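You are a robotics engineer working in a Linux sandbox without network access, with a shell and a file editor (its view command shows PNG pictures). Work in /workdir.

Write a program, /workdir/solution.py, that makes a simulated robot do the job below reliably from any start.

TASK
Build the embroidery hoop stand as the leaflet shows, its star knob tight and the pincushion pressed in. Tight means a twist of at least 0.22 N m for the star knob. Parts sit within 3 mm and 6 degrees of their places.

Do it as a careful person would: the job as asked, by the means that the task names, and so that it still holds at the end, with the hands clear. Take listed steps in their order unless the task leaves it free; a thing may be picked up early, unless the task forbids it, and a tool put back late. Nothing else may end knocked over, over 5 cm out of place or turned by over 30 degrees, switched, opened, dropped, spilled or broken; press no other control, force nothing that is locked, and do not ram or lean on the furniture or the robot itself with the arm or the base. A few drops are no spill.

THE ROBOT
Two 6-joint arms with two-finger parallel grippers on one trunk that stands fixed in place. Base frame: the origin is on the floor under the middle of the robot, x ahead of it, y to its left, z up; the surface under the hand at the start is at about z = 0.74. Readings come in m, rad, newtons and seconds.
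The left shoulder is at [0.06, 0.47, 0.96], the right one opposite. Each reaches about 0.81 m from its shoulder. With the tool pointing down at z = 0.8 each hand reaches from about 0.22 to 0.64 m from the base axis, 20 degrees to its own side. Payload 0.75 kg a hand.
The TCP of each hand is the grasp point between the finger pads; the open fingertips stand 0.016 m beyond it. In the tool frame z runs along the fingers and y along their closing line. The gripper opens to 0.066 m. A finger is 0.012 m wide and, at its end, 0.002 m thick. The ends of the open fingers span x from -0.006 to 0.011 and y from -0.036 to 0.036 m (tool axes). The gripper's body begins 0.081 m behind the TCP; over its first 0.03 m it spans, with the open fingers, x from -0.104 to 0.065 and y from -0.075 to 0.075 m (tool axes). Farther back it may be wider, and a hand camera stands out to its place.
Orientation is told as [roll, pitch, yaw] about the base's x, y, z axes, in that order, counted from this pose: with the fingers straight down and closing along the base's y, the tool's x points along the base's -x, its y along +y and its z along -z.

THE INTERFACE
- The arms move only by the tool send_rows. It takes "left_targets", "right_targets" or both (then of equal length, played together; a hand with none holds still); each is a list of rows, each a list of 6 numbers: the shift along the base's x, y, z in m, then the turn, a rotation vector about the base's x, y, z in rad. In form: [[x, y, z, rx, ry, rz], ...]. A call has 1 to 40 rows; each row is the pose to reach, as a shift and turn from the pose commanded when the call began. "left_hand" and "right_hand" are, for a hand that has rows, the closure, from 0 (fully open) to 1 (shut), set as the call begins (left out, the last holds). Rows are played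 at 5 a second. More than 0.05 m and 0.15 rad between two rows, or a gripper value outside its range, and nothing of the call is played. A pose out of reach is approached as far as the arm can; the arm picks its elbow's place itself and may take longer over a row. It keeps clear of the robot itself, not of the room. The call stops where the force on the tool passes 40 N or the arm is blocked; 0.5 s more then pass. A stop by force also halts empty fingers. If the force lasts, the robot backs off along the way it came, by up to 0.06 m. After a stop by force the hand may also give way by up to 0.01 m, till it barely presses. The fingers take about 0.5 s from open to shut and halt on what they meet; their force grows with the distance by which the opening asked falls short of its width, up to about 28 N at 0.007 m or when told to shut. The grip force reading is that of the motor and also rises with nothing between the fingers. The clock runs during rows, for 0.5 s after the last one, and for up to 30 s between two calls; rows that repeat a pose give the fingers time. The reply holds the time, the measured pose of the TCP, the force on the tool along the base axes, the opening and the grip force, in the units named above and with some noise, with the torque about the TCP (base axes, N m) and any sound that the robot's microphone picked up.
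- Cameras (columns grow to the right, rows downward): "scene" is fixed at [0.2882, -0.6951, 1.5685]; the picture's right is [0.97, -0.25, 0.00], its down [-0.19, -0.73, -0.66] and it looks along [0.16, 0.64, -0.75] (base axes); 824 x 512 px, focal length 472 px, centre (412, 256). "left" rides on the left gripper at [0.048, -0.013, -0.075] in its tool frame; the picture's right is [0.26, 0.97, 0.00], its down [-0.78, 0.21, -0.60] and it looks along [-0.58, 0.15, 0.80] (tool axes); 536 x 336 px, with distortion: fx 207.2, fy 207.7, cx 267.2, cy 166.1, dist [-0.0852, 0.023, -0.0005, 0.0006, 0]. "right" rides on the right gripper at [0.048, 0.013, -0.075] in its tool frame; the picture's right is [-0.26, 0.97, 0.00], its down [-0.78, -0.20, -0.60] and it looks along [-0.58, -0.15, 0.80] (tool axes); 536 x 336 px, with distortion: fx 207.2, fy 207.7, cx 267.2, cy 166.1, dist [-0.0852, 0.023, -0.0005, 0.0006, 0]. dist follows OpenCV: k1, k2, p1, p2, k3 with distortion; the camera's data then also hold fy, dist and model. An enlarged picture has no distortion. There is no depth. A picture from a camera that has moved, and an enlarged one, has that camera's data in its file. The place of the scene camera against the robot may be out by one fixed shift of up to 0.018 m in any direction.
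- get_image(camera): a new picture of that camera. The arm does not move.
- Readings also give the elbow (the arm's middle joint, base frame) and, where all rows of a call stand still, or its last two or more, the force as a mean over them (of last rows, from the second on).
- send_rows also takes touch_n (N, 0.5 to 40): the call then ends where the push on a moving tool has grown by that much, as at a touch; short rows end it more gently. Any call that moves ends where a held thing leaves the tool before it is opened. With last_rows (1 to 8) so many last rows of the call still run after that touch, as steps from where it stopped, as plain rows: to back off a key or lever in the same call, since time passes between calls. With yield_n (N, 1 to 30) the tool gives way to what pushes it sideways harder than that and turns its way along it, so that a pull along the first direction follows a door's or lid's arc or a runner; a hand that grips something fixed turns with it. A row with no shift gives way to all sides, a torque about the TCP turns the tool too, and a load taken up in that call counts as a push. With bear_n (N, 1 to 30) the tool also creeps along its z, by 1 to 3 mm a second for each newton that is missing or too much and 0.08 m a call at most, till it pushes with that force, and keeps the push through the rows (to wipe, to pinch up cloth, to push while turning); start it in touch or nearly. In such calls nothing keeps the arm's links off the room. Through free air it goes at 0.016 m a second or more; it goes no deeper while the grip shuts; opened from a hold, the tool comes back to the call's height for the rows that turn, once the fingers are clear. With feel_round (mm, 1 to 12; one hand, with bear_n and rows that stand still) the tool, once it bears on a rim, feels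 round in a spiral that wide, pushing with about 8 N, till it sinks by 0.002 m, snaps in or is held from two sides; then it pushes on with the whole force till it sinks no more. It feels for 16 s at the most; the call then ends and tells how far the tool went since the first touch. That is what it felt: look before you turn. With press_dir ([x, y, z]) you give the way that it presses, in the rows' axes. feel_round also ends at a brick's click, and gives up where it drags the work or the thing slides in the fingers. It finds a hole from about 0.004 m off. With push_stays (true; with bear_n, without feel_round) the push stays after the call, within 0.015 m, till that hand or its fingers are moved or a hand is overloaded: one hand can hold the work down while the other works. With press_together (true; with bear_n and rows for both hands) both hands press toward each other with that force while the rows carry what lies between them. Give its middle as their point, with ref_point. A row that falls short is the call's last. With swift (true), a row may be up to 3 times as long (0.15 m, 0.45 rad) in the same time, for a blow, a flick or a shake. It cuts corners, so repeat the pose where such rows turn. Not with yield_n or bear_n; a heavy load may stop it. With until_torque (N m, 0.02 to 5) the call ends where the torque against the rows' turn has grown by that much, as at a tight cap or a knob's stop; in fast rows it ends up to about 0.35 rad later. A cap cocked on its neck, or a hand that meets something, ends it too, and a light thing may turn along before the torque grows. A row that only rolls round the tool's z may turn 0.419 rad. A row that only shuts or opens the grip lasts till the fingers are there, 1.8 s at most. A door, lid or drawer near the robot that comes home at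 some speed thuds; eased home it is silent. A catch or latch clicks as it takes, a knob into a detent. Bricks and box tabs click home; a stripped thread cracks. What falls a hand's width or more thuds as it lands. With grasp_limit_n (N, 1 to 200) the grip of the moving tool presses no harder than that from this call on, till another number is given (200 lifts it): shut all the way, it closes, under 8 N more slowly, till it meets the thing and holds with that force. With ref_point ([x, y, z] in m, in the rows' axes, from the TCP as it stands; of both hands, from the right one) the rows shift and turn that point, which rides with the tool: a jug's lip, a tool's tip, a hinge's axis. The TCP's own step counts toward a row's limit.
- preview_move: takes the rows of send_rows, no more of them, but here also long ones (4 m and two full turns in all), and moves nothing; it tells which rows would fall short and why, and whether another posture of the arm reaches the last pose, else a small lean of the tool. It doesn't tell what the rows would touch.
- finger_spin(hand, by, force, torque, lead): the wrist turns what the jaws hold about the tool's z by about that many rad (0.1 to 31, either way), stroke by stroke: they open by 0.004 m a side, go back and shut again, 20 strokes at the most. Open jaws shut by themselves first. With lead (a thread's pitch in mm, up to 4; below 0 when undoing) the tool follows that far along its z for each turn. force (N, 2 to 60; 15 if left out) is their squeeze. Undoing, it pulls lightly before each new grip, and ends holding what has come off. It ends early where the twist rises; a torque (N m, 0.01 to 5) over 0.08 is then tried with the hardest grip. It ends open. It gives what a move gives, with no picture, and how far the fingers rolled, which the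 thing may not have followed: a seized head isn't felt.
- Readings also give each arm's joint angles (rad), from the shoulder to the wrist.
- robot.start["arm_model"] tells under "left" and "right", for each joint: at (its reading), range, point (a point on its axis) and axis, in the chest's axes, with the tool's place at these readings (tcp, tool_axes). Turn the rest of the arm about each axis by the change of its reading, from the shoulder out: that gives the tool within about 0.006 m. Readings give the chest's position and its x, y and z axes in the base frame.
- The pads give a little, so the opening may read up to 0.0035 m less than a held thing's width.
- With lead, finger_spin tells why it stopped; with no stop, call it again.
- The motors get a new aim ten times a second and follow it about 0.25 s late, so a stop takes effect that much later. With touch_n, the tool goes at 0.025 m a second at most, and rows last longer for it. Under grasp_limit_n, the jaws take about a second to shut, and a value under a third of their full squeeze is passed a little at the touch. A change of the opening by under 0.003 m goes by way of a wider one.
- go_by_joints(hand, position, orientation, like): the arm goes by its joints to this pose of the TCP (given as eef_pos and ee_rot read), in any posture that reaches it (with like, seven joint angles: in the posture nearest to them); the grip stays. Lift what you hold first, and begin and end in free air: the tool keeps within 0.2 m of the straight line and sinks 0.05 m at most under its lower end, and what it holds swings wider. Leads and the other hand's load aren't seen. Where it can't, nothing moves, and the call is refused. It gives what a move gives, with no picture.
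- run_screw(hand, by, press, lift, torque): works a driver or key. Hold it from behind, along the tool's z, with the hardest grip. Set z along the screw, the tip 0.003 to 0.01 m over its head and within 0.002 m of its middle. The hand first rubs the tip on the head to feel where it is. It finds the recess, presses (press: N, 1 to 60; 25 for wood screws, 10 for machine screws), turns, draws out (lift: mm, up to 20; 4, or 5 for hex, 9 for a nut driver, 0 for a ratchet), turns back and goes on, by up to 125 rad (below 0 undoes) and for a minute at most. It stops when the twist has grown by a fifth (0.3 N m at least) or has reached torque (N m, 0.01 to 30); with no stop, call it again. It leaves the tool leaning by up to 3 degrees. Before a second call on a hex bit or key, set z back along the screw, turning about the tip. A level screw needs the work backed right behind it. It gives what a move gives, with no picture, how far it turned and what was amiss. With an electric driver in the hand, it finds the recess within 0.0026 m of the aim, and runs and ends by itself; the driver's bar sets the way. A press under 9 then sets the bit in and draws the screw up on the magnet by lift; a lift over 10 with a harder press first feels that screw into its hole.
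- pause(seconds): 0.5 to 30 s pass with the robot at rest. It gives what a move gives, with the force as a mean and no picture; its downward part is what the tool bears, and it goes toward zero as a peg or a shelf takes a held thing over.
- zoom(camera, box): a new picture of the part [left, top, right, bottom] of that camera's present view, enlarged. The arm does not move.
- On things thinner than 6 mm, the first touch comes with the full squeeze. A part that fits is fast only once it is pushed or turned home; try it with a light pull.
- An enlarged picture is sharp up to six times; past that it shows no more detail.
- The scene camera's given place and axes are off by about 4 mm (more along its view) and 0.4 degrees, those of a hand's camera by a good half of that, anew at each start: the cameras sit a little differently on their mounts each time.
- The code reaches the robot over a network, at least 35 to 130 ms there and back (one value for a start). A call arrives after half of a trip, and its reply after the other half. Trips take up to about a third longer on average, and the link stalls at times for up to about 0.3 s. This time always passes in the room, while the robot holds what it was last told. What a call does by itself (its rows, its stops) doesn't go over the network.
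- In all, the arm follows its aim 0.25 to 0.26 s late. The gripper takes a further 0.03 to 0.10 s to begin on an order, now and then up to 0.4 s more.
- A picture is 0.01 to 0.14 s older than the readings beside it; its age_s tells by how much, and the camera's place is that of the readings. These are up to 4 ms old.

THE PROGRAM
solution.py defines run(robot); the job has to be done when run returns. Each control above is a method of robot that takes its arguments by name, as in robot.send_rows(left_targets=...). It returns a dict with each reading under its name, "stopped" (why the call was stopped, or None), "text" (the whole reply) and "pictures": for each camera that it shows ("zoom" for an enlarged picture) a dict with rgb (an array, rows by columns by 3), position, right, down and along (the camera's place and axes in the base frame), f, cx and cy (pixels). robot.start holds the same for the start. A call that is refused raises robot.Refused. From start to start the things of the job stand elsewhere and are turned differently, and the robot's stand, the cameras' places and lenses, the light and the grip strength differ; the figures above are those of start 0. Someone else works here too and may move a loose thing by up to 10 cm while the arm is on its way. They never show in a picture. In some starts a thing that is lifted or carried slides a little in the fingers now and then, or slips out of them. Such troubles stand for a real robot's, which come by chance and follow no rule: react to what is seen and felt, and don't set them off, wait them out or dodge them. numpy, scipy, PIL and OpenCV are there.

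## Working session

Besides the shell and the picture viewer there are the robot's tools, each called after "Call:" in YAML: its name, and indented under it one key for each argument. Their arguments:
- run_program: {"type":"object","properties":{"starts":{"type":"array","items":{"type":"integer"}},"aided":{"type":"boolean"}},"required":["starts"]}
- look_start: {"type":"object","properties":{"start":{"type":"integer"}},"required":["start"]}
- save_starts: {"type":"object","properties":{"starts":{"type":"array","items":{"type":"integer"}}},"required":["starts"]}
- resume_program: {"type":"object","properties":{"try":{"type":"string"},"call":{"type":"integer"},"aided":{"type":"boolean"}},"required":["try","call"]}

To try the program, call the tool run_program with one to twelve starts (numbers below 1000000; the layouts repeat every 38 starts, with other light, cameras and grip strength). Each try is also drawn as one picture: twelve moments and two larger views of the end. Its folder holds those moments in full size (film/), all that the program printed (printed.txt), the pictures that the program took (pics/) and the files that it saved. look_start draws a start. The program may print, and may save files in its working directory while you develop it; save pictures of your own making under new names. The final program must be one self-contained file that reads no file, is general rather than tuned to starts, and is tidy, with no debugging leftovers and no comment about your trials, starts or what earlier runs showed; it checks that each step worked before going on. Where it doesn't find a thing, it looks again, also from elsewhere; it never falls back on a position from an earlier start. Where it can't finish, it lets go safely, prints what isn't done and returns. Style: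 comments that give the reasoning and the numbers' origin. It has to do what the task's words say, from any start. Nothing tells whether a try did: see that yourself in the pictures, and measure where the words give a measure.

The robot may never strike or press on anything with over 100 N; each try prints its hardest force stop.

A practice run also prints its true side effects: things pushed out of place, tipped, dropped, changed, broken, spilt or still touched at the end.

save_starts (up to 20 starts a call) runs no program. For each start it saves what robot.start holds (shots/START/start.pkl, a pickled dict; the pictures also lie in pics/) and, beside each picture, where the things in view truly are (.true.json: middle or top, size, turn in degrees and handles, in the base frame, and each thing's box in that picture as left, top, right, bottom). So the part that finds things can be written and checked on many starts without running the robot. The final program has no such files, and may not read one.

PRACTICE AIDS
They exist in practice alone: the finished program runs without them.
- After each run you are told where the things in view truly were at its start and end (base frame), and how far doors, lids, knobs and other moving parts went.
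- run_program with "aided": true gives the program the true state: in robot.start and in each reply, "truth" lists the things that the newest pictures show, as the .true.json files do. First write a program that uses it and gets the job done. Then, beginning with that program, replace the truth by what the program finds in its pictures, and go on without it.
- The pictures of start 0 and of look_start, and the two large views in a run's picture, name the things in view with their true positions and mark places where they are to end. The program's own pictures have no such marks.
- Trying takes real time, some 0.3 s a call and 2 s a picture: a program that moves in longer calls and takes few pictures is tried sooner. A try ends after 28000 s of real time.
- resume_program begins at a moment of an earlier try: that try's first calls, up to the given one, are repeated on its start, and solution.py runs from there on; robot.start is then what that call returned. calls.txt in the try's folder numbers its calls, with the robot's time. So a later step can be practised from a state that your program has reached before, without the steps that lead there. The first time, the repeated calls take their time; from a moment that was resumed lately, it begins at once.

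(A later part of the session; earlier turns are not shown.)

View /workdir/pics/parts.png

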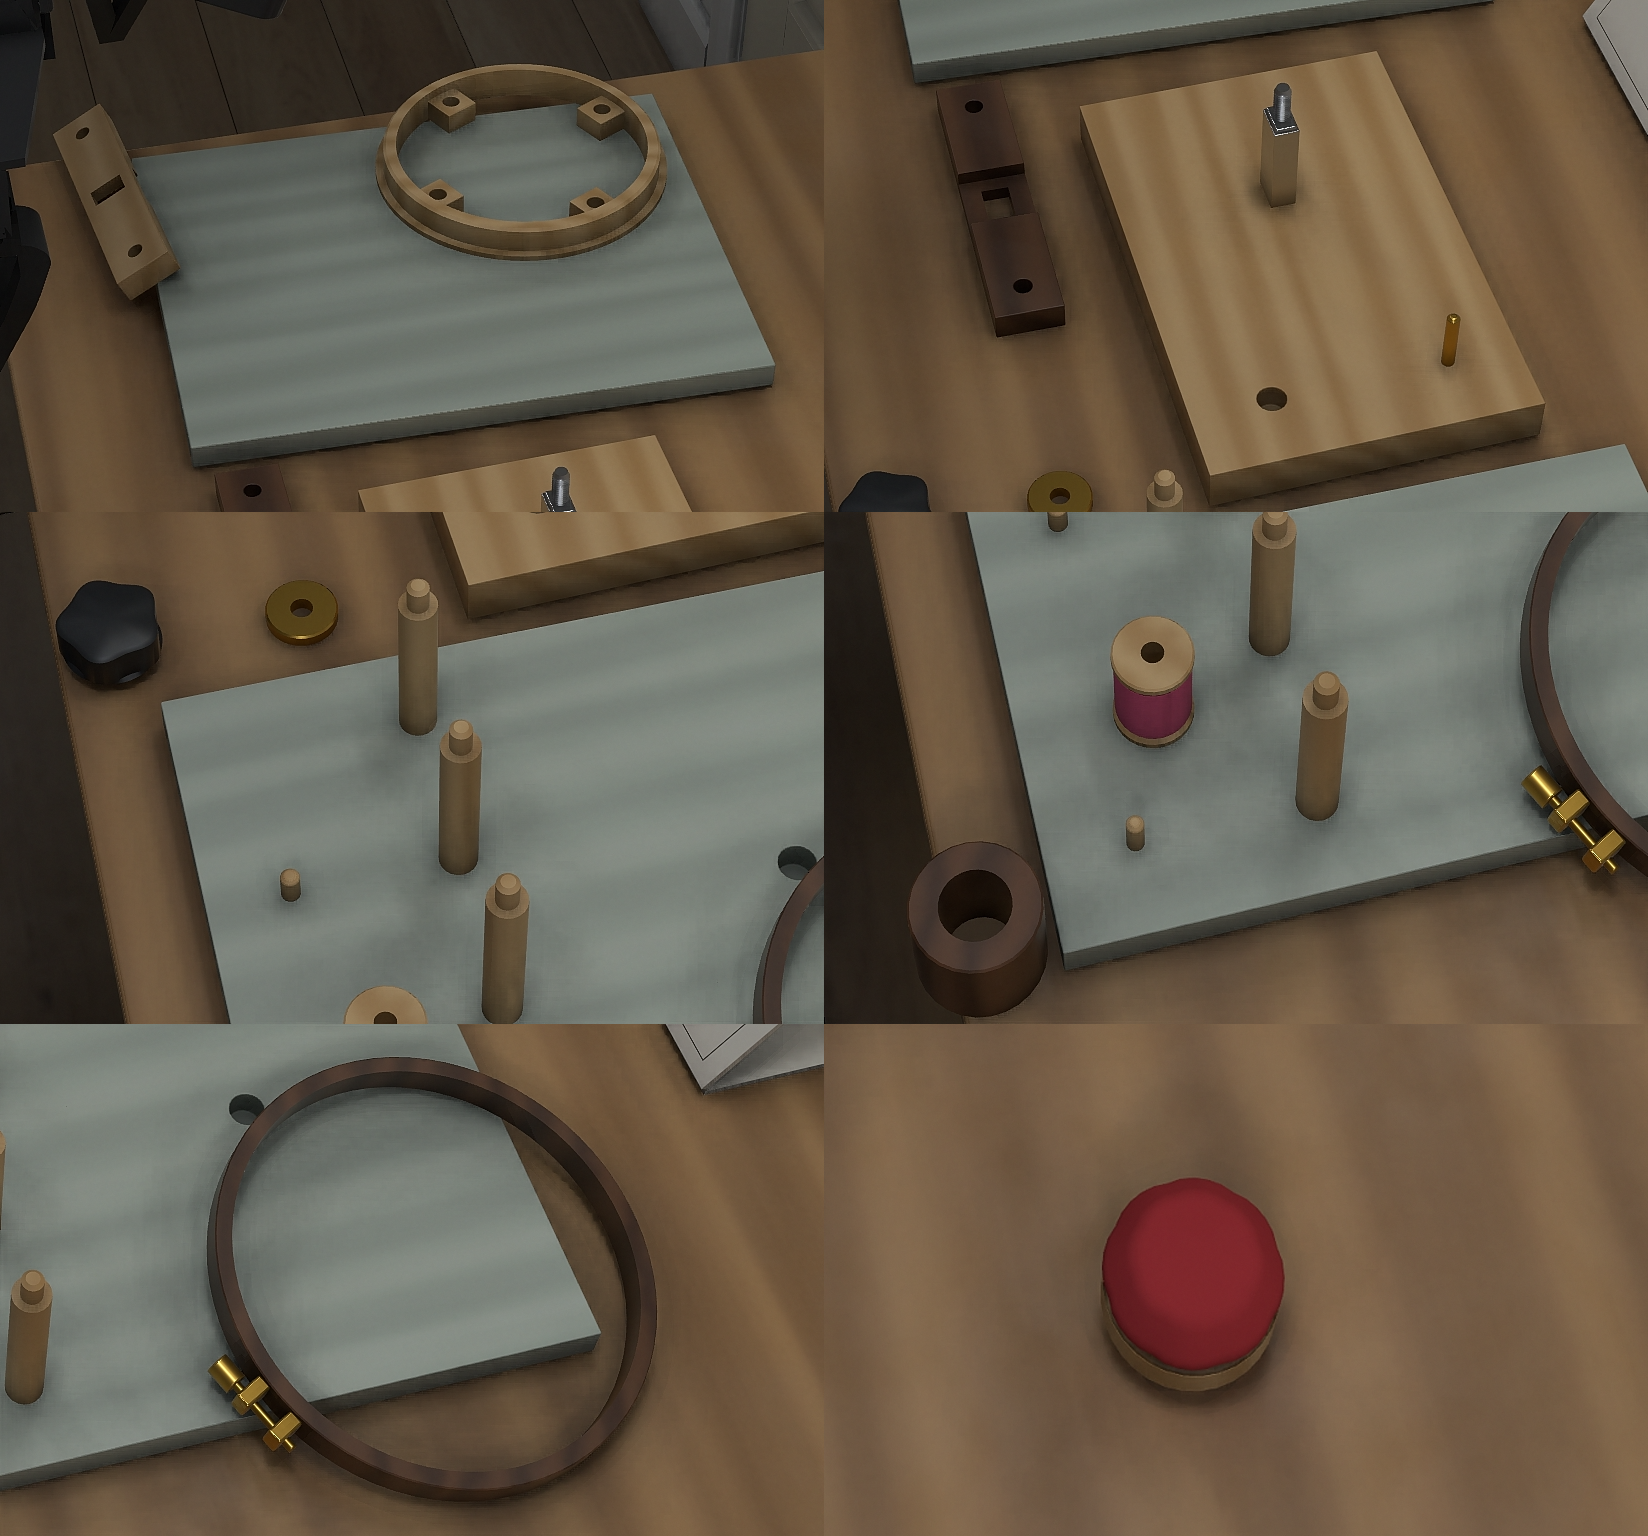

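```bash
cd /workdir; python3 -c "
from PIL import Image
ns=['s1','s2','s3','s4','s5','s6','s7','s8','sa','sf']
ims=[Image.open('/workdir/runs/003_start0/%s.png'%i) for i in ns]
W=Image.new('RGB',(536*3,332*4))
for i,m in enumerate(ims): W.paste(m,((i%3)*536,(i//3)*332))
W.save('/workdir/pics/leaf.png')"
python3 - <<'EOF'
import json,collections
D=collections.defaultdict(list)
for s in range(20):
    seen={}
    for c in ['scene','right','left']:
        t=json.load(open(f'/workdir/shots/{s}/pics/000_{c}.true.json'))
        for th in t['things']:
            seen[(th['name'],tuple(th['centre']))]=th
    for (n,c),th in seen.items(): D[n].append((s,th))
for n,l in D.items():
    print(n, len(l), set(tuple(th['size']) for s,th in l) if len(set(tuple(th['size']) for s,th in l))<5 else 'var')
    if n=='hoop leg': l=l[::4]
    print('   '+'; '.join(f"{s}:{th['centre'][0]:.2f},{th['centre'][1]:.2f},{th['foot_top_z'][0]:.3f} y{th['yaw']:.0f}"+(f" T{th['tilt']}" if th['tilt'] else '') for s,th in l))
EOF
```

```text
hoop stand base 20 {(0.23, 0.15, 0.091)}
   0:0.52,0.03,0.740 y-89; 1:0.49,-0.06,0.740 y-89; 2:0.57,-0.07,0.740 y-123; 3:0.52,0.01,0.740 y-90; 4:0.52,-0.06,0.740 y174; 5:0.51,-0.02,0.740 y-97; 6:0.51,0.03,0.740 y-90; 7:0.51,0.03,0.740 y-90; 8:0.44,0.13,0.740 y94; 9:0.53,-0.03,0.740 y162; 10:0.54,0.01,0.740 y7; 11:0.60,0.13,0.740 y-89; 12:0.49,0.04,0.740 y6; 13:0.52,0.04,0.740 y-22; 14:0.55,0.01,0.740 y-171; 15:0.51,0.03,0.740 y-88; 16:0.50,-0.02,0.740 y-95; 17:0.47,0.01,0.740 y-103; 18:0.48,-0.01,0.740 y3; 19:0.51,0.02,0.740 y-8
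round column 20 {(0.042, 0.04, 0.036)}
   0:0.30,-0.33,0.740 y100; 1:0.66,-0.06,0.740 y88; 2:0.37,0.00,0.740 y169; 3:0.31,-0.23,0.737 y16 T29; 4:0.41,-0.52,0.740 y-10; 5:0.38,-0.35,0.756 y35; 6:0.34,0.05,0.740 y-53; 7:0.32,0.11,0.740 y-72; 8:0.38,-0.13,0.740 y174; 9:0.37,-0.25,0.756 y-113; 10:0.34,-0.10,0.740 y-146; 11:0.48,-0.30,0.740 y-30; 12:0.31,-0.12,0.756 y0; 13:0.38,-0.43,0.740 y92; 14:0.35,0.07,0.740 y-174; 15:0.38,-0.38,0.740 y57; 16:0.63,-0.03,0.740 y139; 17:0.25,-0.34,0.740 y-124; 18:0.32,-0.08,0.740 y-60; 19:0.32,-0.11,0.740 y10
dark cross arm 20 {(0.152, 0.032, 0.014)}
   0:0.40,0.10,0.740 y-90; 1:0.41,0.20,0.756 y-89; 2:0.48,0.21,0.756 y-92; 3:0.55,0.24,0.756 y179; 4:0.42,0.20,0.756 y-88; 5:0.60,0.19,0.756 y179; 6:0.45,0.34,0.756 y-93; 7:0.40,0.07,0.740 y-90; 8:0.47,0.41,0.756 y-85; 9:0.41,0.27,0.756 y-90; 10:0.43,0.30,0.756 y-96; 11:0.59,0.51,0.756 y-5; 12:0.35,0.20,0.756 y-178; 13:0.43,0.30,0.756 y-89; 14:0.41,0.16,0.740 y10 T18; 15:0.40,0.38,0.756 y-31; 16:0.45,0.21,0.756 y-92; 17:0.41,0.28,0.756 y-90; 18:0.40,0.23,0.756 y-90; 19:0.42,0.32,0.756 y-95
pale cross arm 20 {(0.152, 0.032, 0.014)}
   0:0.37,0.40,0.740 y95 T25; 1:0.31,0.17,0.740 y92; 2:0.41,0.24,0.756 y95; 3:0.36,0.25,0.756 y141; 4:0.35,0.13,0.756 y-114; 5:0.33,0.27,0.740 y-88 T44; 6:0.35,0.22,0.756 y-123; 7:0.34,0.31,0.756 y-90; 8:0.40,0.37,0.756 y-71; 9:0.35,0.27,0.756 y-90; 10:0.46,0.15,0.740 y-9; 11:0.41,0.41,0.756 y117; 12:0.33,0.35,0.756 y-107; 13:0.37,0.30,0.756 y-89; 14:0.61,0.17,0.740 y10 T41; 15:0.37,0.09,0.740 y65; 16:0.39,0.34,0.756 y-91; 17:0.34,0.35,0.756 y71; 18:0.34,0.23,0.756 y-90; 19:0.35,0.30,0.756 y-91
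thick washer 20 {(0.028, 0.027, 0.006)}
   0:0.39,-0.07,0.740 y20; 1:0.40,-0.23,0.756 y167; 2:0.41,-0.31,0.756 y166; 3:0.31,-0.37,0.740 y-157; 4:0.57,-0.20,0.740 y179; 5:0.38,-0.47,0.740 y-151; 6:0.34,-0.16,0.736 y128 T49; 7:0.33,-0.08,0.740 y-50; 8:0.62,0.15,0.740 y124; 9:0.31,-0.42,0.740 y111; 10:0.33,0.11,0.740 y157; 11:0.45,0.00,0.740 y-17; 12:0.42,-0.09,0.740 y137; 13:0.36,-0.38,0.737 y64 T42; 14:0.36,-0.01,0.740 y-47; 15:0.63,-0.07,0.740 y58; 16:0.34,0.08,0.740 y-109; 17:0.33,-0.01,0.740 y-178; 18:0.35,-0.20,0.756 y-171; 19:0.40,-0.39,0.740 y68
rose cotton spool 20 {(0.027, 0.025, 0.04)}
   0:0.38,-0.27,0.756 y-24; 1:0.35,-0.12,0.740 y16; 2:0.38,-0.46,0.740 y-83; 3:0.53,-0.15,0.756 y145; 4:0.33,-0.21,0.740 y136; 5:0.37,-0.15,0.740 y-7; 6:0.38,-0.41,0.740 y-65; 7:0.41,-0.40,0.740 y-95; 8:0.41,-0.33,0.740 y-8; 9:0.47,-0.47,0.740 y-176; 10:0.31,-0.21,0.740 y32; 11:0.40,-0.10,0.756 y114; 12:0.36,-0.42,0.740 y-122; 13:0.33,-0.33,0.740 y-137; 14:0.37,-0.29,0.756 y-4; 15:0.31,-0.22,0.740 y5; 16:0.47,-0.46,0.740 y-110; 17:0.54,-0.24,0.756 y-30; 18:0.34,-0.31,0.756 y-36; 19:0.38,-0.14,0.756 y81
lugged inner hoop 20 {(0.161, 0.161, 0.017)}
   0:0.59,0.38,0.756 y26; 1:0.58,0.27,0.756 y114; 2:0.60,0.18,0.756 y86; 3:0.56,0.36,0.756 y79; 4:0.56,0.29,0.756 y178; 5:0.61,0.33,0.734 y81 T10; 6:0.57,0.29,0.756 y-97; 7:0.51,0.31,0.756 y-56; 8:0.63,0.47,0.756 y-93; 9:0.57,0.34,0.756 y92; 10:0.56,0.29,0.756 y-96; 11:0.64,0.35,0.756 y-179; 12:0.54,0.38,0.756 y-15; 13:0.58,0.31,0.756 y-93; 14:0.61,0.38,0.756 y-59; 15:0.60,0.38,0.756 y172; 16:0.59,0.26,0.756 y-88; 17:0.55,0.32,0.756 y92; 18:0.56,0.22,0.756 y91; 19:0.57,0.23,0.756 y93
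dark outer hoop 20 {(0.166, 0.177, 0.014)}
   0:0.57,-0.31,0.738 y117 T10; 1:0.61,-0.43,0.740 y138 T9; 2:0.60,-0.35,0.756 y-141; 3:0.58,-0.35,0.740 y126 T9; 4:0.55,-0.35,0.756 y-140; 5:0.55,-0.30,0.756 y-140; 6:0.56,-0.23,0.756 y-138; 7:0.55,-0.25,0.756 y-140; 8:0.61,-0.17,0.756 y-142; 9:0.54,-0.31,0.756 y-147; 10:0.56,-0.26,0.756 y-143; 11:0.65,-0.23,0.736 y151 T10; 12:0.50,-0.26,0.756 y-143; 13:0.55,-0.25,0.756 y-140; 14:0.57,-0.24,0.756 y-13; 15:0.56,-0.23,0.756 y-140; 16:0.55,-0.30,0.756 y-140; 17:0.48,-0.42,0.740 y-94 T10; 18:0.54,-0.27,0.756 y-140; 19:0.57,-0.24,0.756 y21
hoop leg 80 {(0.014, 0.014, 0.092)}
   0:0.42,-0.14,0.745 y-90; 1:0.45,-0.25,0.745 y-93; 2:0.49,-0.26,0.745 y-90; 3:0.42,-0.16,0.745 y-92; 4:0.43,-0.26,0.745 y-90; 5:0.43,-0.20,0.745 y-90; 6:0.44,-0.14,0.745 y-88; 7:0.43,-0.15,0.745 y-90; 8:0.49,-0.07,0.745 y-92; 9:0.43,-0.20,0.745 y-96; 10:0.44,-0.16,0.745 y-92; 11:0.49,-0.06,0.745 y-90; 12:0.39,-0.16,0.745 y-93; 13:0.43,-0.15,0.745 y-90; 14:0.43,-0.15,0.745 y-90; 15:0.44,-0.14,0.745 y-90; 16:0.43,-0.20,0.745 y-90; 17:0.38,-0.19,0.745 y-95; 18:0.42,-0.17,0.745 y-90; 19:0.44,-0.13,0.745 y-90
star knob 20 {(0.038, 0.038, 0.022)}
   0:0.32,-0.07,0.740 y-95; 1:0.62,-0.23,0.756 y145; 2:0.39,-0.09,0.740 y-6; 3:0.39,-0.43,0.740 y-51; 4:0.38,-0.28,0.756 y-130; 5:0.32,-0.42,0.740 y77; 6:0.39,-0.26,0.756 y-88; 7:0.33,-0.20,0.732 y18 T30; 8:0.37,-0.23,0.740 y179; 9:0.32,-0.31,0.730 y124 T32; 10:0.34,-0.37,0.731 y74 T51; 11:0.37,-0.18,0.740 y175; 12:0.26,-0.33,0.735 y-92 T90; 13:0.32,-0.09,0.740 y-109; 14:0.38,-0.08,0.740 y80; 15:0.32,-0.05,0.740 y51; 16:0.37,-0.13,0.740 y7; 17:0.28,-0.19,0.732 y-82 T54; 18:0.32,0.00,0.740 y41; 19:0.45,-0.42,0.740 y114
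pincushion 20 {(0.041, 0.041, 0.043)}
   0:0.40,-0.45,0.740 y-44; 1:0.44,-0.53,0.740 y172; 2:0.60,-0.35,0.746 y-90; 3:0.64,0.01,0.740 y-80; 4:0.55,-0.34,0.746 y-90; 5:0.55,-0.29,0.746 y-90; 6:0.36,-0.03,0.740 y-126; 7:0.63,0.01,0.740 y69; 8:0.37,-0.07,0.740 y178; 9:0.32,-0.08,0.740 y11; 10:0.35,0.03,0.740 y152; 11:0.42,0.22,0.740 y101; 12:0.50,-0.25,0.746 y-93; 13:0.55,-0.24,0.746 y-90; 14:0.31,-0.20,0.740 y-118; 15:0.49,-0.41,0.740 y167; 16:0.39,-0.48,0.740 y-113; 17:0.31,-0.09,0.740 y25; 18:0.54,-0.27,0.746 y-90; 19:0.31,-0.34,0.740 y-66
hoop parts board 20 {(0.24, 0.3, 0.016)}
   0:0.53,0.31,0.740 y-92; 1:0.48,0.20,0.740 y-89; 2:0.55,0.21,0.740 y-92; 3:0.48,0.30,0.740 y-89; 4:0.49,0.20,0.740 y-88; 5:0.49,0.25,0.740 y-88; 6:0.51,0.30,0.740 y-97; 7:0.47,0.31,0.740 y-90; 8:0.54,0.42,0.740 y-85; 9:0.47,0.27,0.740 y-90; 10:0.50,0.30,0.740 y-96; 11:0.56,0.41,0.740 y-88; 12:0.47,0.29,0.740 y-88; 13:0.50,0.30,0.740 y-89; 14:0.49,0.30,0.740 y-90; 15:0.51,0.32,0.740 y-86; 16:0.52,0.26,0.740 y-88; 17:0.48,0.28,0.740 y-90; 18:0.47,0.23,0.740 y-90; 19:0.49,0.32,0.740 y-95
leg parts board 19 {(0.24, 0.3, 0.031)}
   0:0.48,-0.23,0.740 y-90; 1:0.50,-0.34,0.740 y-93; 2:0.55,-0.35,0.740 y-90; 3:0.48,-0.25,0.740 y-92; 4:0.49,-0.34,0.740 y-90; 5:0.49,-0.29,0.740 y-90; 6:0.50,-0.23,0.740 y-88; 7:0.49,-0.24,0.740 y-90; 8:0.55,-0.16,0.740 y-92; 9:0.48,-0.30,0.740 y-96; 10:0.50,-0.25,0.740 y-92; 11:0.55,-0.15,0.740 y-90; 12:0.44,-0.25,0.740 y-93; 13:0.49,-0.24,0.740 y-90; 14:0.49,-0.24,0.740 y-90; 15:0.50,-0.23,0.740 y-90; 17:0.43,-0.28,0.740 y-95; 18:0.48,-0.27,0.740 y-90; 19:0.50,-0.22,0.740 y-90
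```

View /workdir/pics/leaf.png

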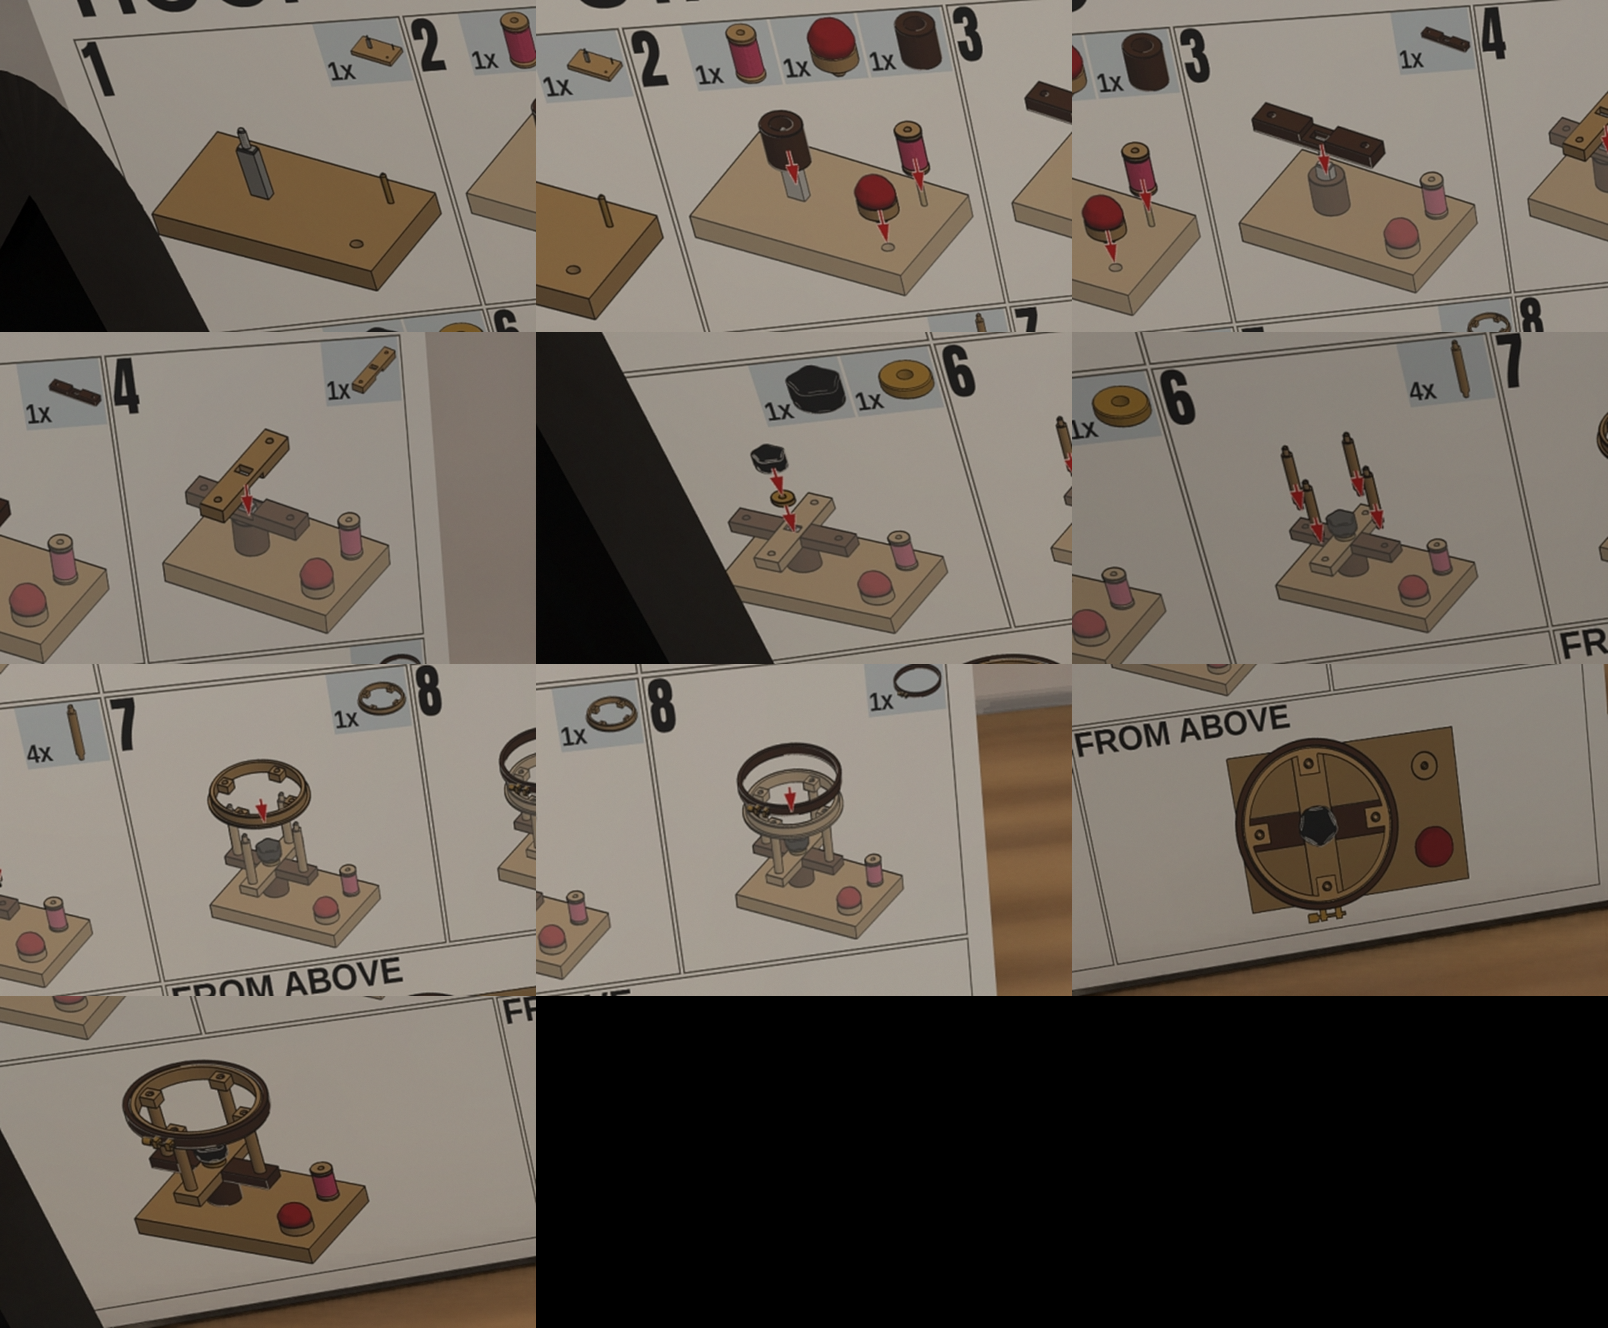

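```bash
cd /workdir; ls shots/1 shots/1/pics; python3 -c "
from PIL import Image
import pickle
for k in range(2):
  W=Image.new('RGB',(480*4,440*3))
  for i in range(10):
    s=k*10+i
    st=pickle.load(open(f'shots/{s}/start.pkl','rb'))
    p=st['pictures']['scene']
    print(s,p['position'],p['along'],p['f'],st['left_eef_pos'],st['right_eef_pos'],st['chest position'], st['pictures']['left']['f'], st['arm_model']['left']['point'][1])
    m=Image.fromarray(p['rgb']).crop((240,72,720,512))
    W.paste(m,((i%4)*480,(i//4)*440))
  W.save(f'/workdir/pics/st{k}.png')"
```

```text
shots/1:
pics
start.pkl

shots/1/pics:
000_left.json
000_left.png
000_left.true.json
000_right.json
000_right.png
000_right.true.json
000_scene.json
000_scene.png
000_scene.true.json
0 [ 0.2882 -0.6951  1.5685] [ 0.1618  0.6363 -0.7543] 472.1 [0.3601, 0.2124, 1.0189] [0.2814, -0.0624, 1.0784] [-0.0001, 0.0002, 0.9601] 207.2 [0.06, 0.47, 0.0]
1 [ 0.2039 -0.888   1.5242] [ 0.3267  0.6754 -0.6611] 581.0 [0.3308, 0.1233, 1.0089] [0.3594, -0.2122, 1.0395] [0.0001, -0.0001, 0.9599] 207.2 [0.06, 0.47, 0.0]
2 [ 0.2661 -0.8173  1.4113] [ 0.2476  0.7239 -0.6439] 548.6 [0.3299, 0.1267, 1.0206] [0.3173, -0.155, 1.0636] [0.0001, 0.0001, 0.9601] 207.2 [0.06, 0.47, 0.0]
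3 [-0.2804  0.879   2.2484] [ 0.399  -0.4773 -0.7829] 703.4 [0.335, 0.1144, 1.0268] [0.3705, -0.1925, 1.0296] [0.0, 0.0, 0.9602] 207.2 [0.06, 0.47, 0.0]
4 [0.4401 0.5008 1.6284] [ 0.0621 -0.4921 -0.8683] 544.2 [0.3866, 0.1554, 0.9576] [0.3435, -0.2384, 1.0319] [0.0, 0.0001, 0.9601] 207.2 [0.06, 0.47, 0.0]
5 [ 0.1899 -0.6649  1.5601] [ 0.2269  0.6065 -0.762 ] 465.1 [0.32, 0.1506, 1.0475] [0.3682, -0.1964, 0.9806] [0.0001, 0.0001, 0.96] 207.2 [0.06, 0.47, 0.0]
6 [-0.129  -0.9675  2.151 ] [ 0.3163  0.5588 -0.7666] 703.4 [0.3867, 0.1582, 0.9767] [0.3205, -0.1497, 1.0598] [-0.0002, -0.0001, 0.9602] 207.2 [0.06, 0.47, 0.0]
7 [ 0.0693 -1.0296  1.5373] [ 0.3485  0.7494 -0.563 ] 703.4 [0.3246, 0.1405, 1.043] [0.2737, -0.0925, 1.0783] [-0.0002, -0.0001, 0.9599] 207.2 [0.06, 0.47, 0.0]
8 [-0.0479  1.0878  1.5312] [ 0.4239 -0.717  -0.5533] 703.4 [0.3428, 0.239, 1.0318] [0.3505, -0.0251, 1.0032] [-0.0001, -0.0001, 0.9599] 207.2 [0.06, 0.47, 0.0]
9 [ 0.1492 -0.7691  1.4086] [ 0.3699  0.6842 -0.6286] 521.2 [0.3273, 0.1337, 1.0483] [0.3279, -0.1303, 0.9863] [0.0001, 0.0, 0.96] 207.2 [0.06, 0.47, 0.0]
10 [ 0.0075 -1.3386  1.7643] [ 0.3069  0.7715 -0.5572] 703.4 [0.3374, 0.1038, 0.9777] [0.3217, -0.1451, 1.0018] [0.0001, 0.0001, 0.9601] 207.2 [0.06, 0.47, 0.0]
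11 [0.1427 1.2166 1.5546] [ 0.2619 -0.7938 -0.549 ] 703.4 [0.4173, 0.2736, 0.9997] [0.3464, -0.061, 1.002] [-0.0001, -0.0001, 0.9601] 207.2 [0.06, 0.47, 0.0]
12 [-0.3932  0.8645  2.1468] [ 0.4452 -0.4696 -0.7624] 703.4 [0.3528, 0.2252, 1.0673] [0.3415, -0.0864, 1.01] [0.0, 0.0001, 0.96] 207.2 [0.06, 0.47, 0.0]
13 [0.3941 0.5589 1.6267] [ 0.0389 -0.5415 -0.8398] 530.7 [0.3167, 0.1591, 1.0602] [0.2727, -0.0934, 1.0631] [-0.0001, 0.0003, 0.9603] 207.2 [0.06, 0.47, 0.0]
14 [-0.5298 -1.4666  2.1   ] [ 0.4826  0.6739 -0.5594] 703.4 [0.3593, 0.2129, 0.9871] [0.3283, -0.1294, 1.0039] [-0.0, -0.0003, 0.9601] 207.2 [0.06, 0.47, 0.0]
15 [-0.0619 -0.8692  1.6738] [ 0.3961  0.6615 -0.6368] 703.4 [0.3695, 0.194, 0.9853] [0.3424, -0.0824, 0.9867] [-0.0, -0.0, 0.9601] 207.2 [0.06, 0.47, 0.0]
16 [ 0.1335 -0.706   1.4896] [ 0.3034  0.6391 -0.7067] 507.2 [0.3165, 0.1591, 1.0753] [0.2751, -0.088, 1.0809] [-0.0001, -0.0001, 0.9599] 207.2 [0.06, 0.47, 0.0]
17 [-0.2487  0.7313  2.307 ] [ 0.3519 -0.3993 -0.8466] 703.4 [0.3868, 0.2292, 1.0156] [0.3423, -0.0823, 1.0007] [0.0001, -0.0, 0.9601] 207.2 [0.06, 0.47, 0.0]
18 [ 0.2836 -0.7694  1.4402] [ 0.18    0.7594 -0.6252] 657.5 [0.3253, 0.1397, 1.0076] [0.3299, -0.1241, 0.9939] [-0.0, 0.0001, 0.96] 207.2 [0.06, 0.47, 0.0]
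19 [ 0.1562 -1.0464  1.5785] [ 0.2064  0.7784 -0.5928] 703.4 [0.3185, 0.1546, 1.0658] [0.3693, -0.1942, 1.0125] [-0.0001, -0.0, 0.9601] 207.2 [0.06, 0.47, 0.0]
```

View /workdir/pics/st0.png

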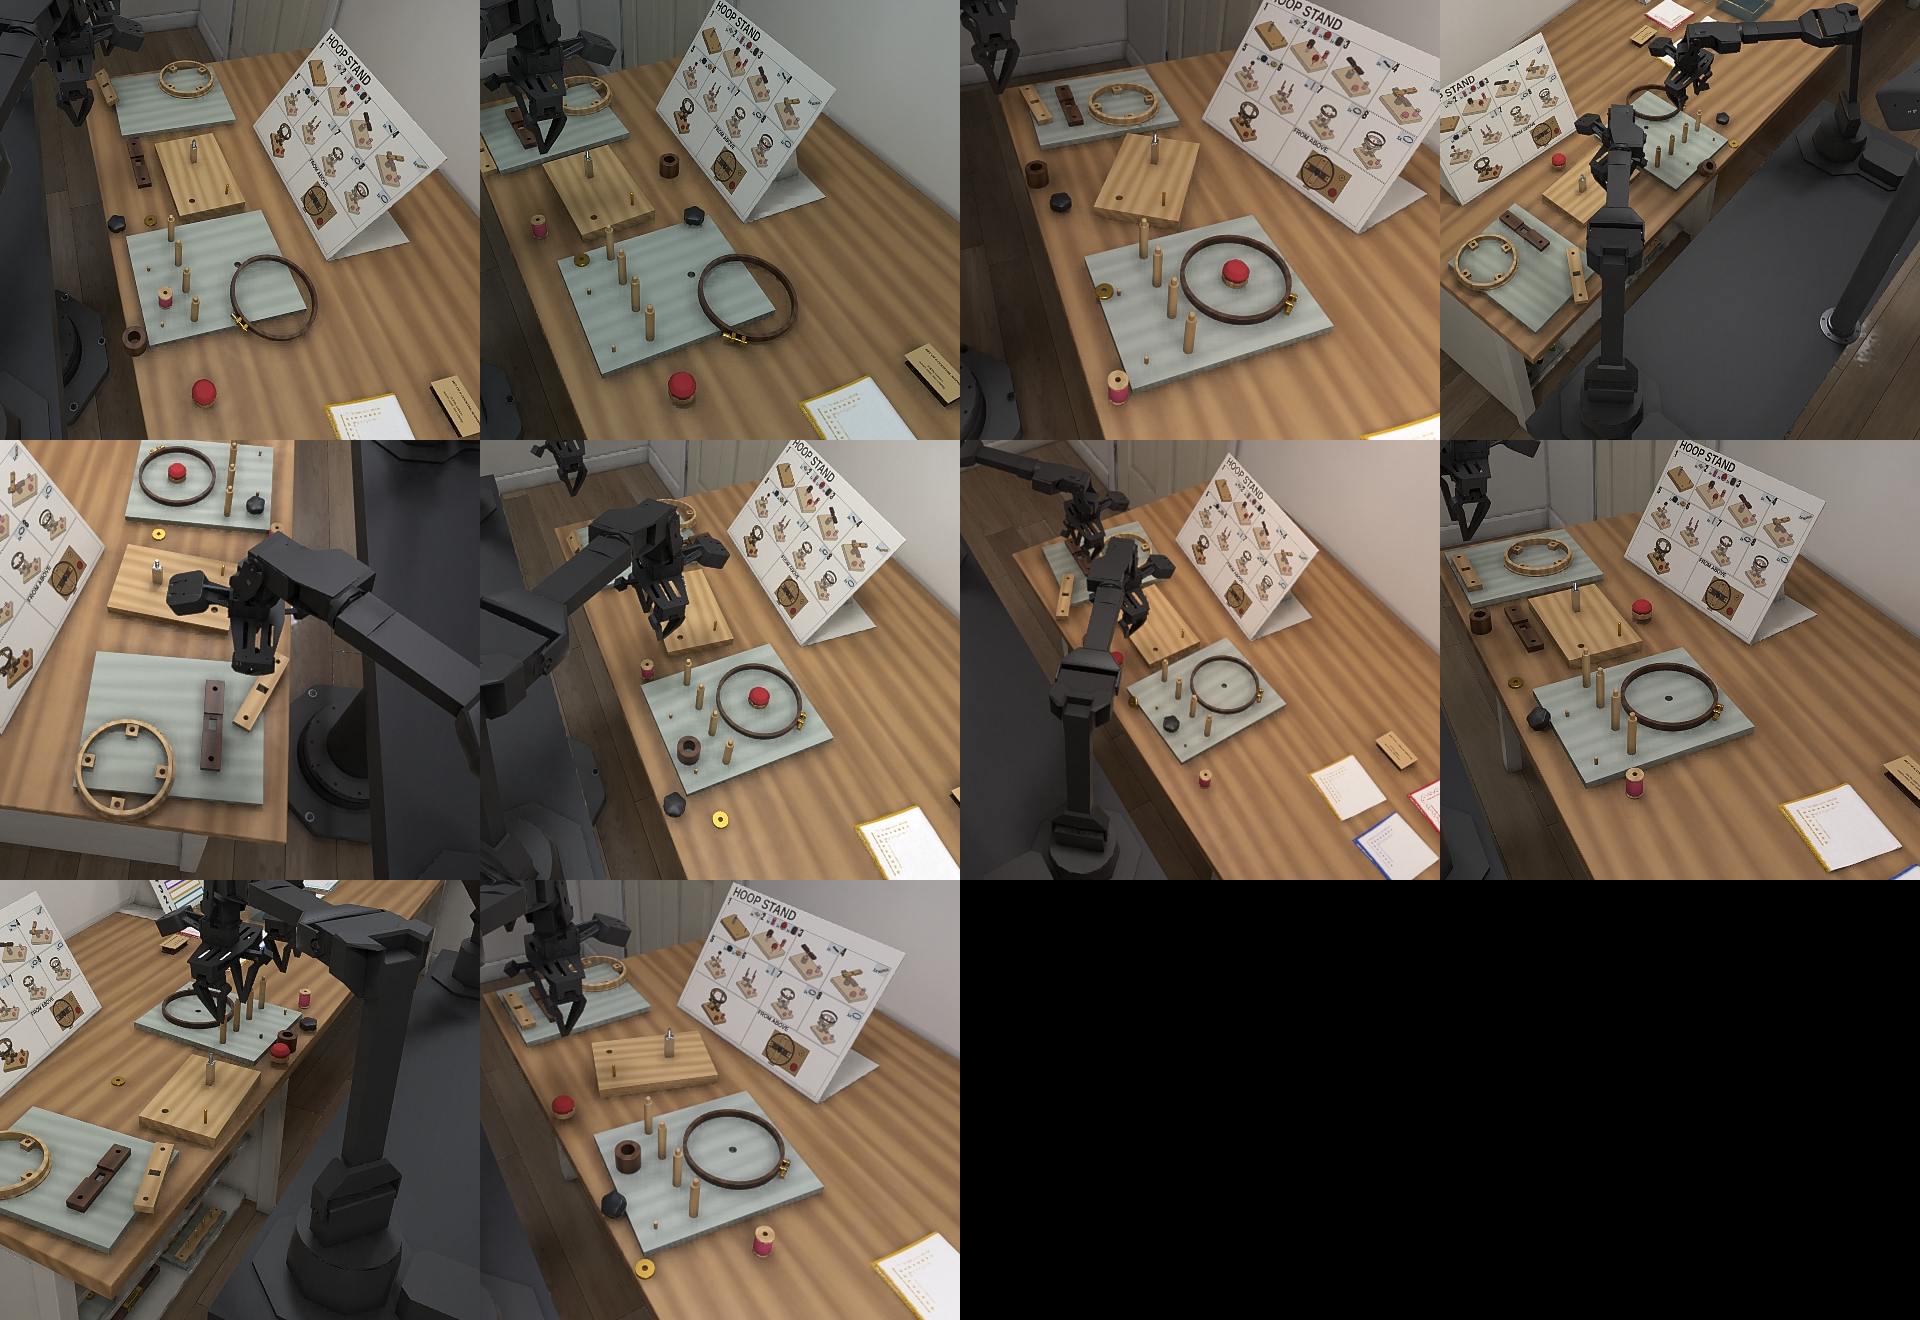

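View /workdir/pics/st1.png

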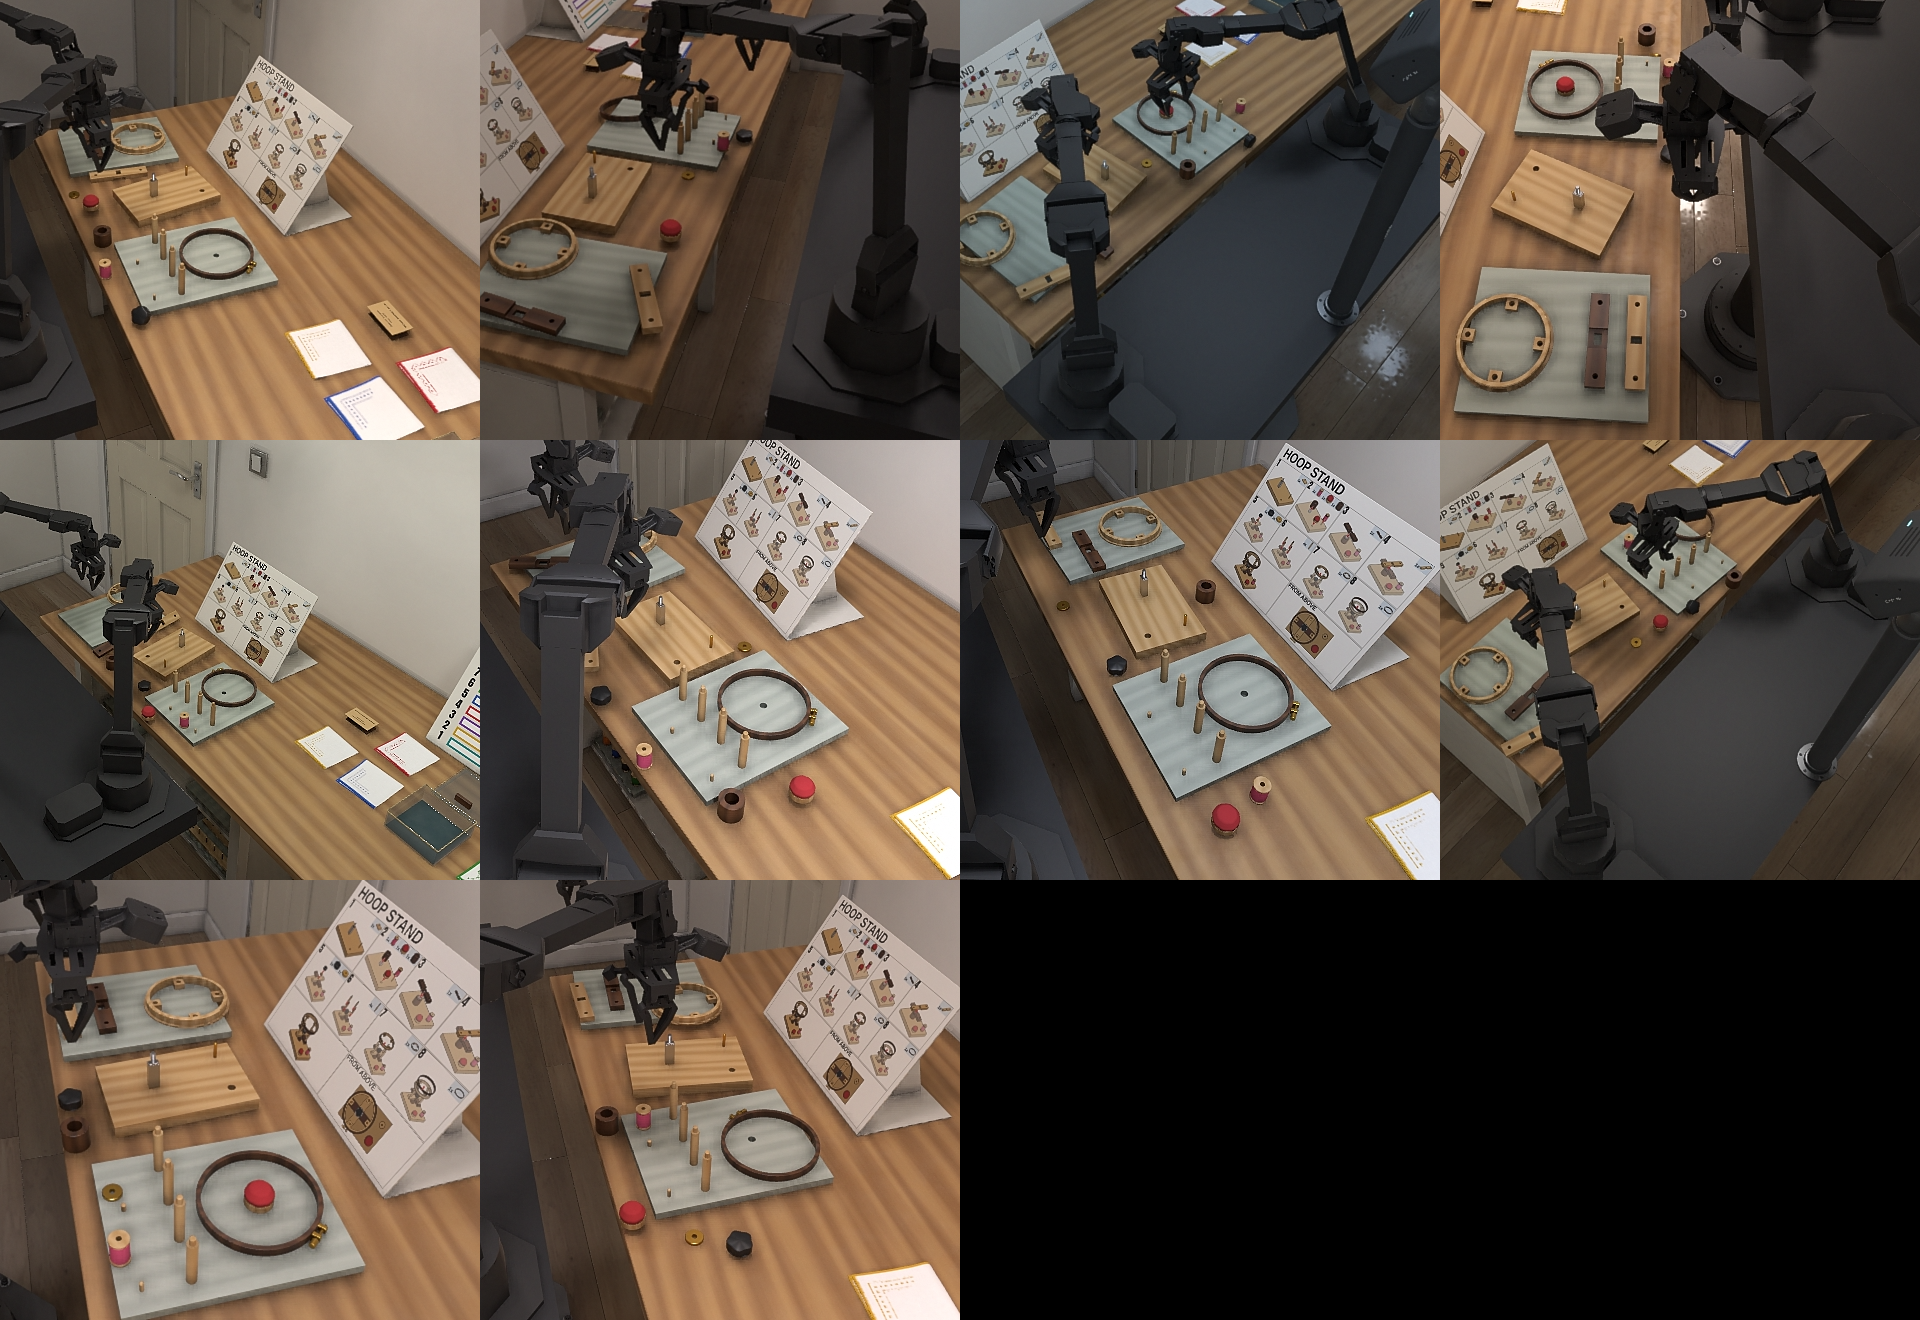

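```bash
cd /workdir
cat > solution.py <<'EOF'
import numpy as np, time
np.set_printoptions(precision=4, suppress=True, linewidth=200)
def run(robot):
    s=robot.start
    cmd=np.array(s['right_eef_pos'])
    def go(d,n=1,hold=0,**k):
        nonlocal cmd
        d=np.array(d,float)
        rows=[list(d*(i+1)/n)+[0,0,0] for i in range(n)]
        rows+=[rows[-1]]*hold
        t=time.time()
        r=robot.send_rows(right_targets=rows,**k)
        cmd=cmd+d
        print('%.2fs t=%.2f'%(time.time()-t,r['time_s']),'d',d*1e3,'pos',np.array(r['right_eef_pos'])*1e3,'err',(np.array(r['right_eef_pos'])-cmd)*1e3,'rot',r['right_ee_rot'],'F',r['right_wrist_force'],'T',r['right_torque'],r['stopped'])
        return r
    r=go([0.1,-0.05,-0.17],10)
    print(r['text']); print({k:v for k,v in r.items() if k not in('text','pictures','truth')}, list(r['pictures']))
    go([0,0,0],3)
    for ax in range(3):
        for sg in (1,-1):
            for i in range(7):
                d=np.zeros(3); d[ax]=sg*0.001
                go(d)
    r=robot.pause(seconds=1); print(r['text'])
    r=robot.preview_move(right_targets=[[0.1,0,0,0,0,0],[0.3,0,0,0,0,0],[0.4,0,0,0,0,0]]); print(r)
    t=time.time(); r=robot.get_image(camera='right'); print(time.time()-t, r['text'], list(r))
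    t=time.time(); r=robot.zoom(camera='right',box=[100,100,300,200]); print(time.time()-t, r['text'], list(r))
    t=time.time(); r=robot.zoom(camera='scene',box=[100,100,300,200]); print(time.time()-t, r['text'], list(r))
EOF
```

```text
(no output)
```

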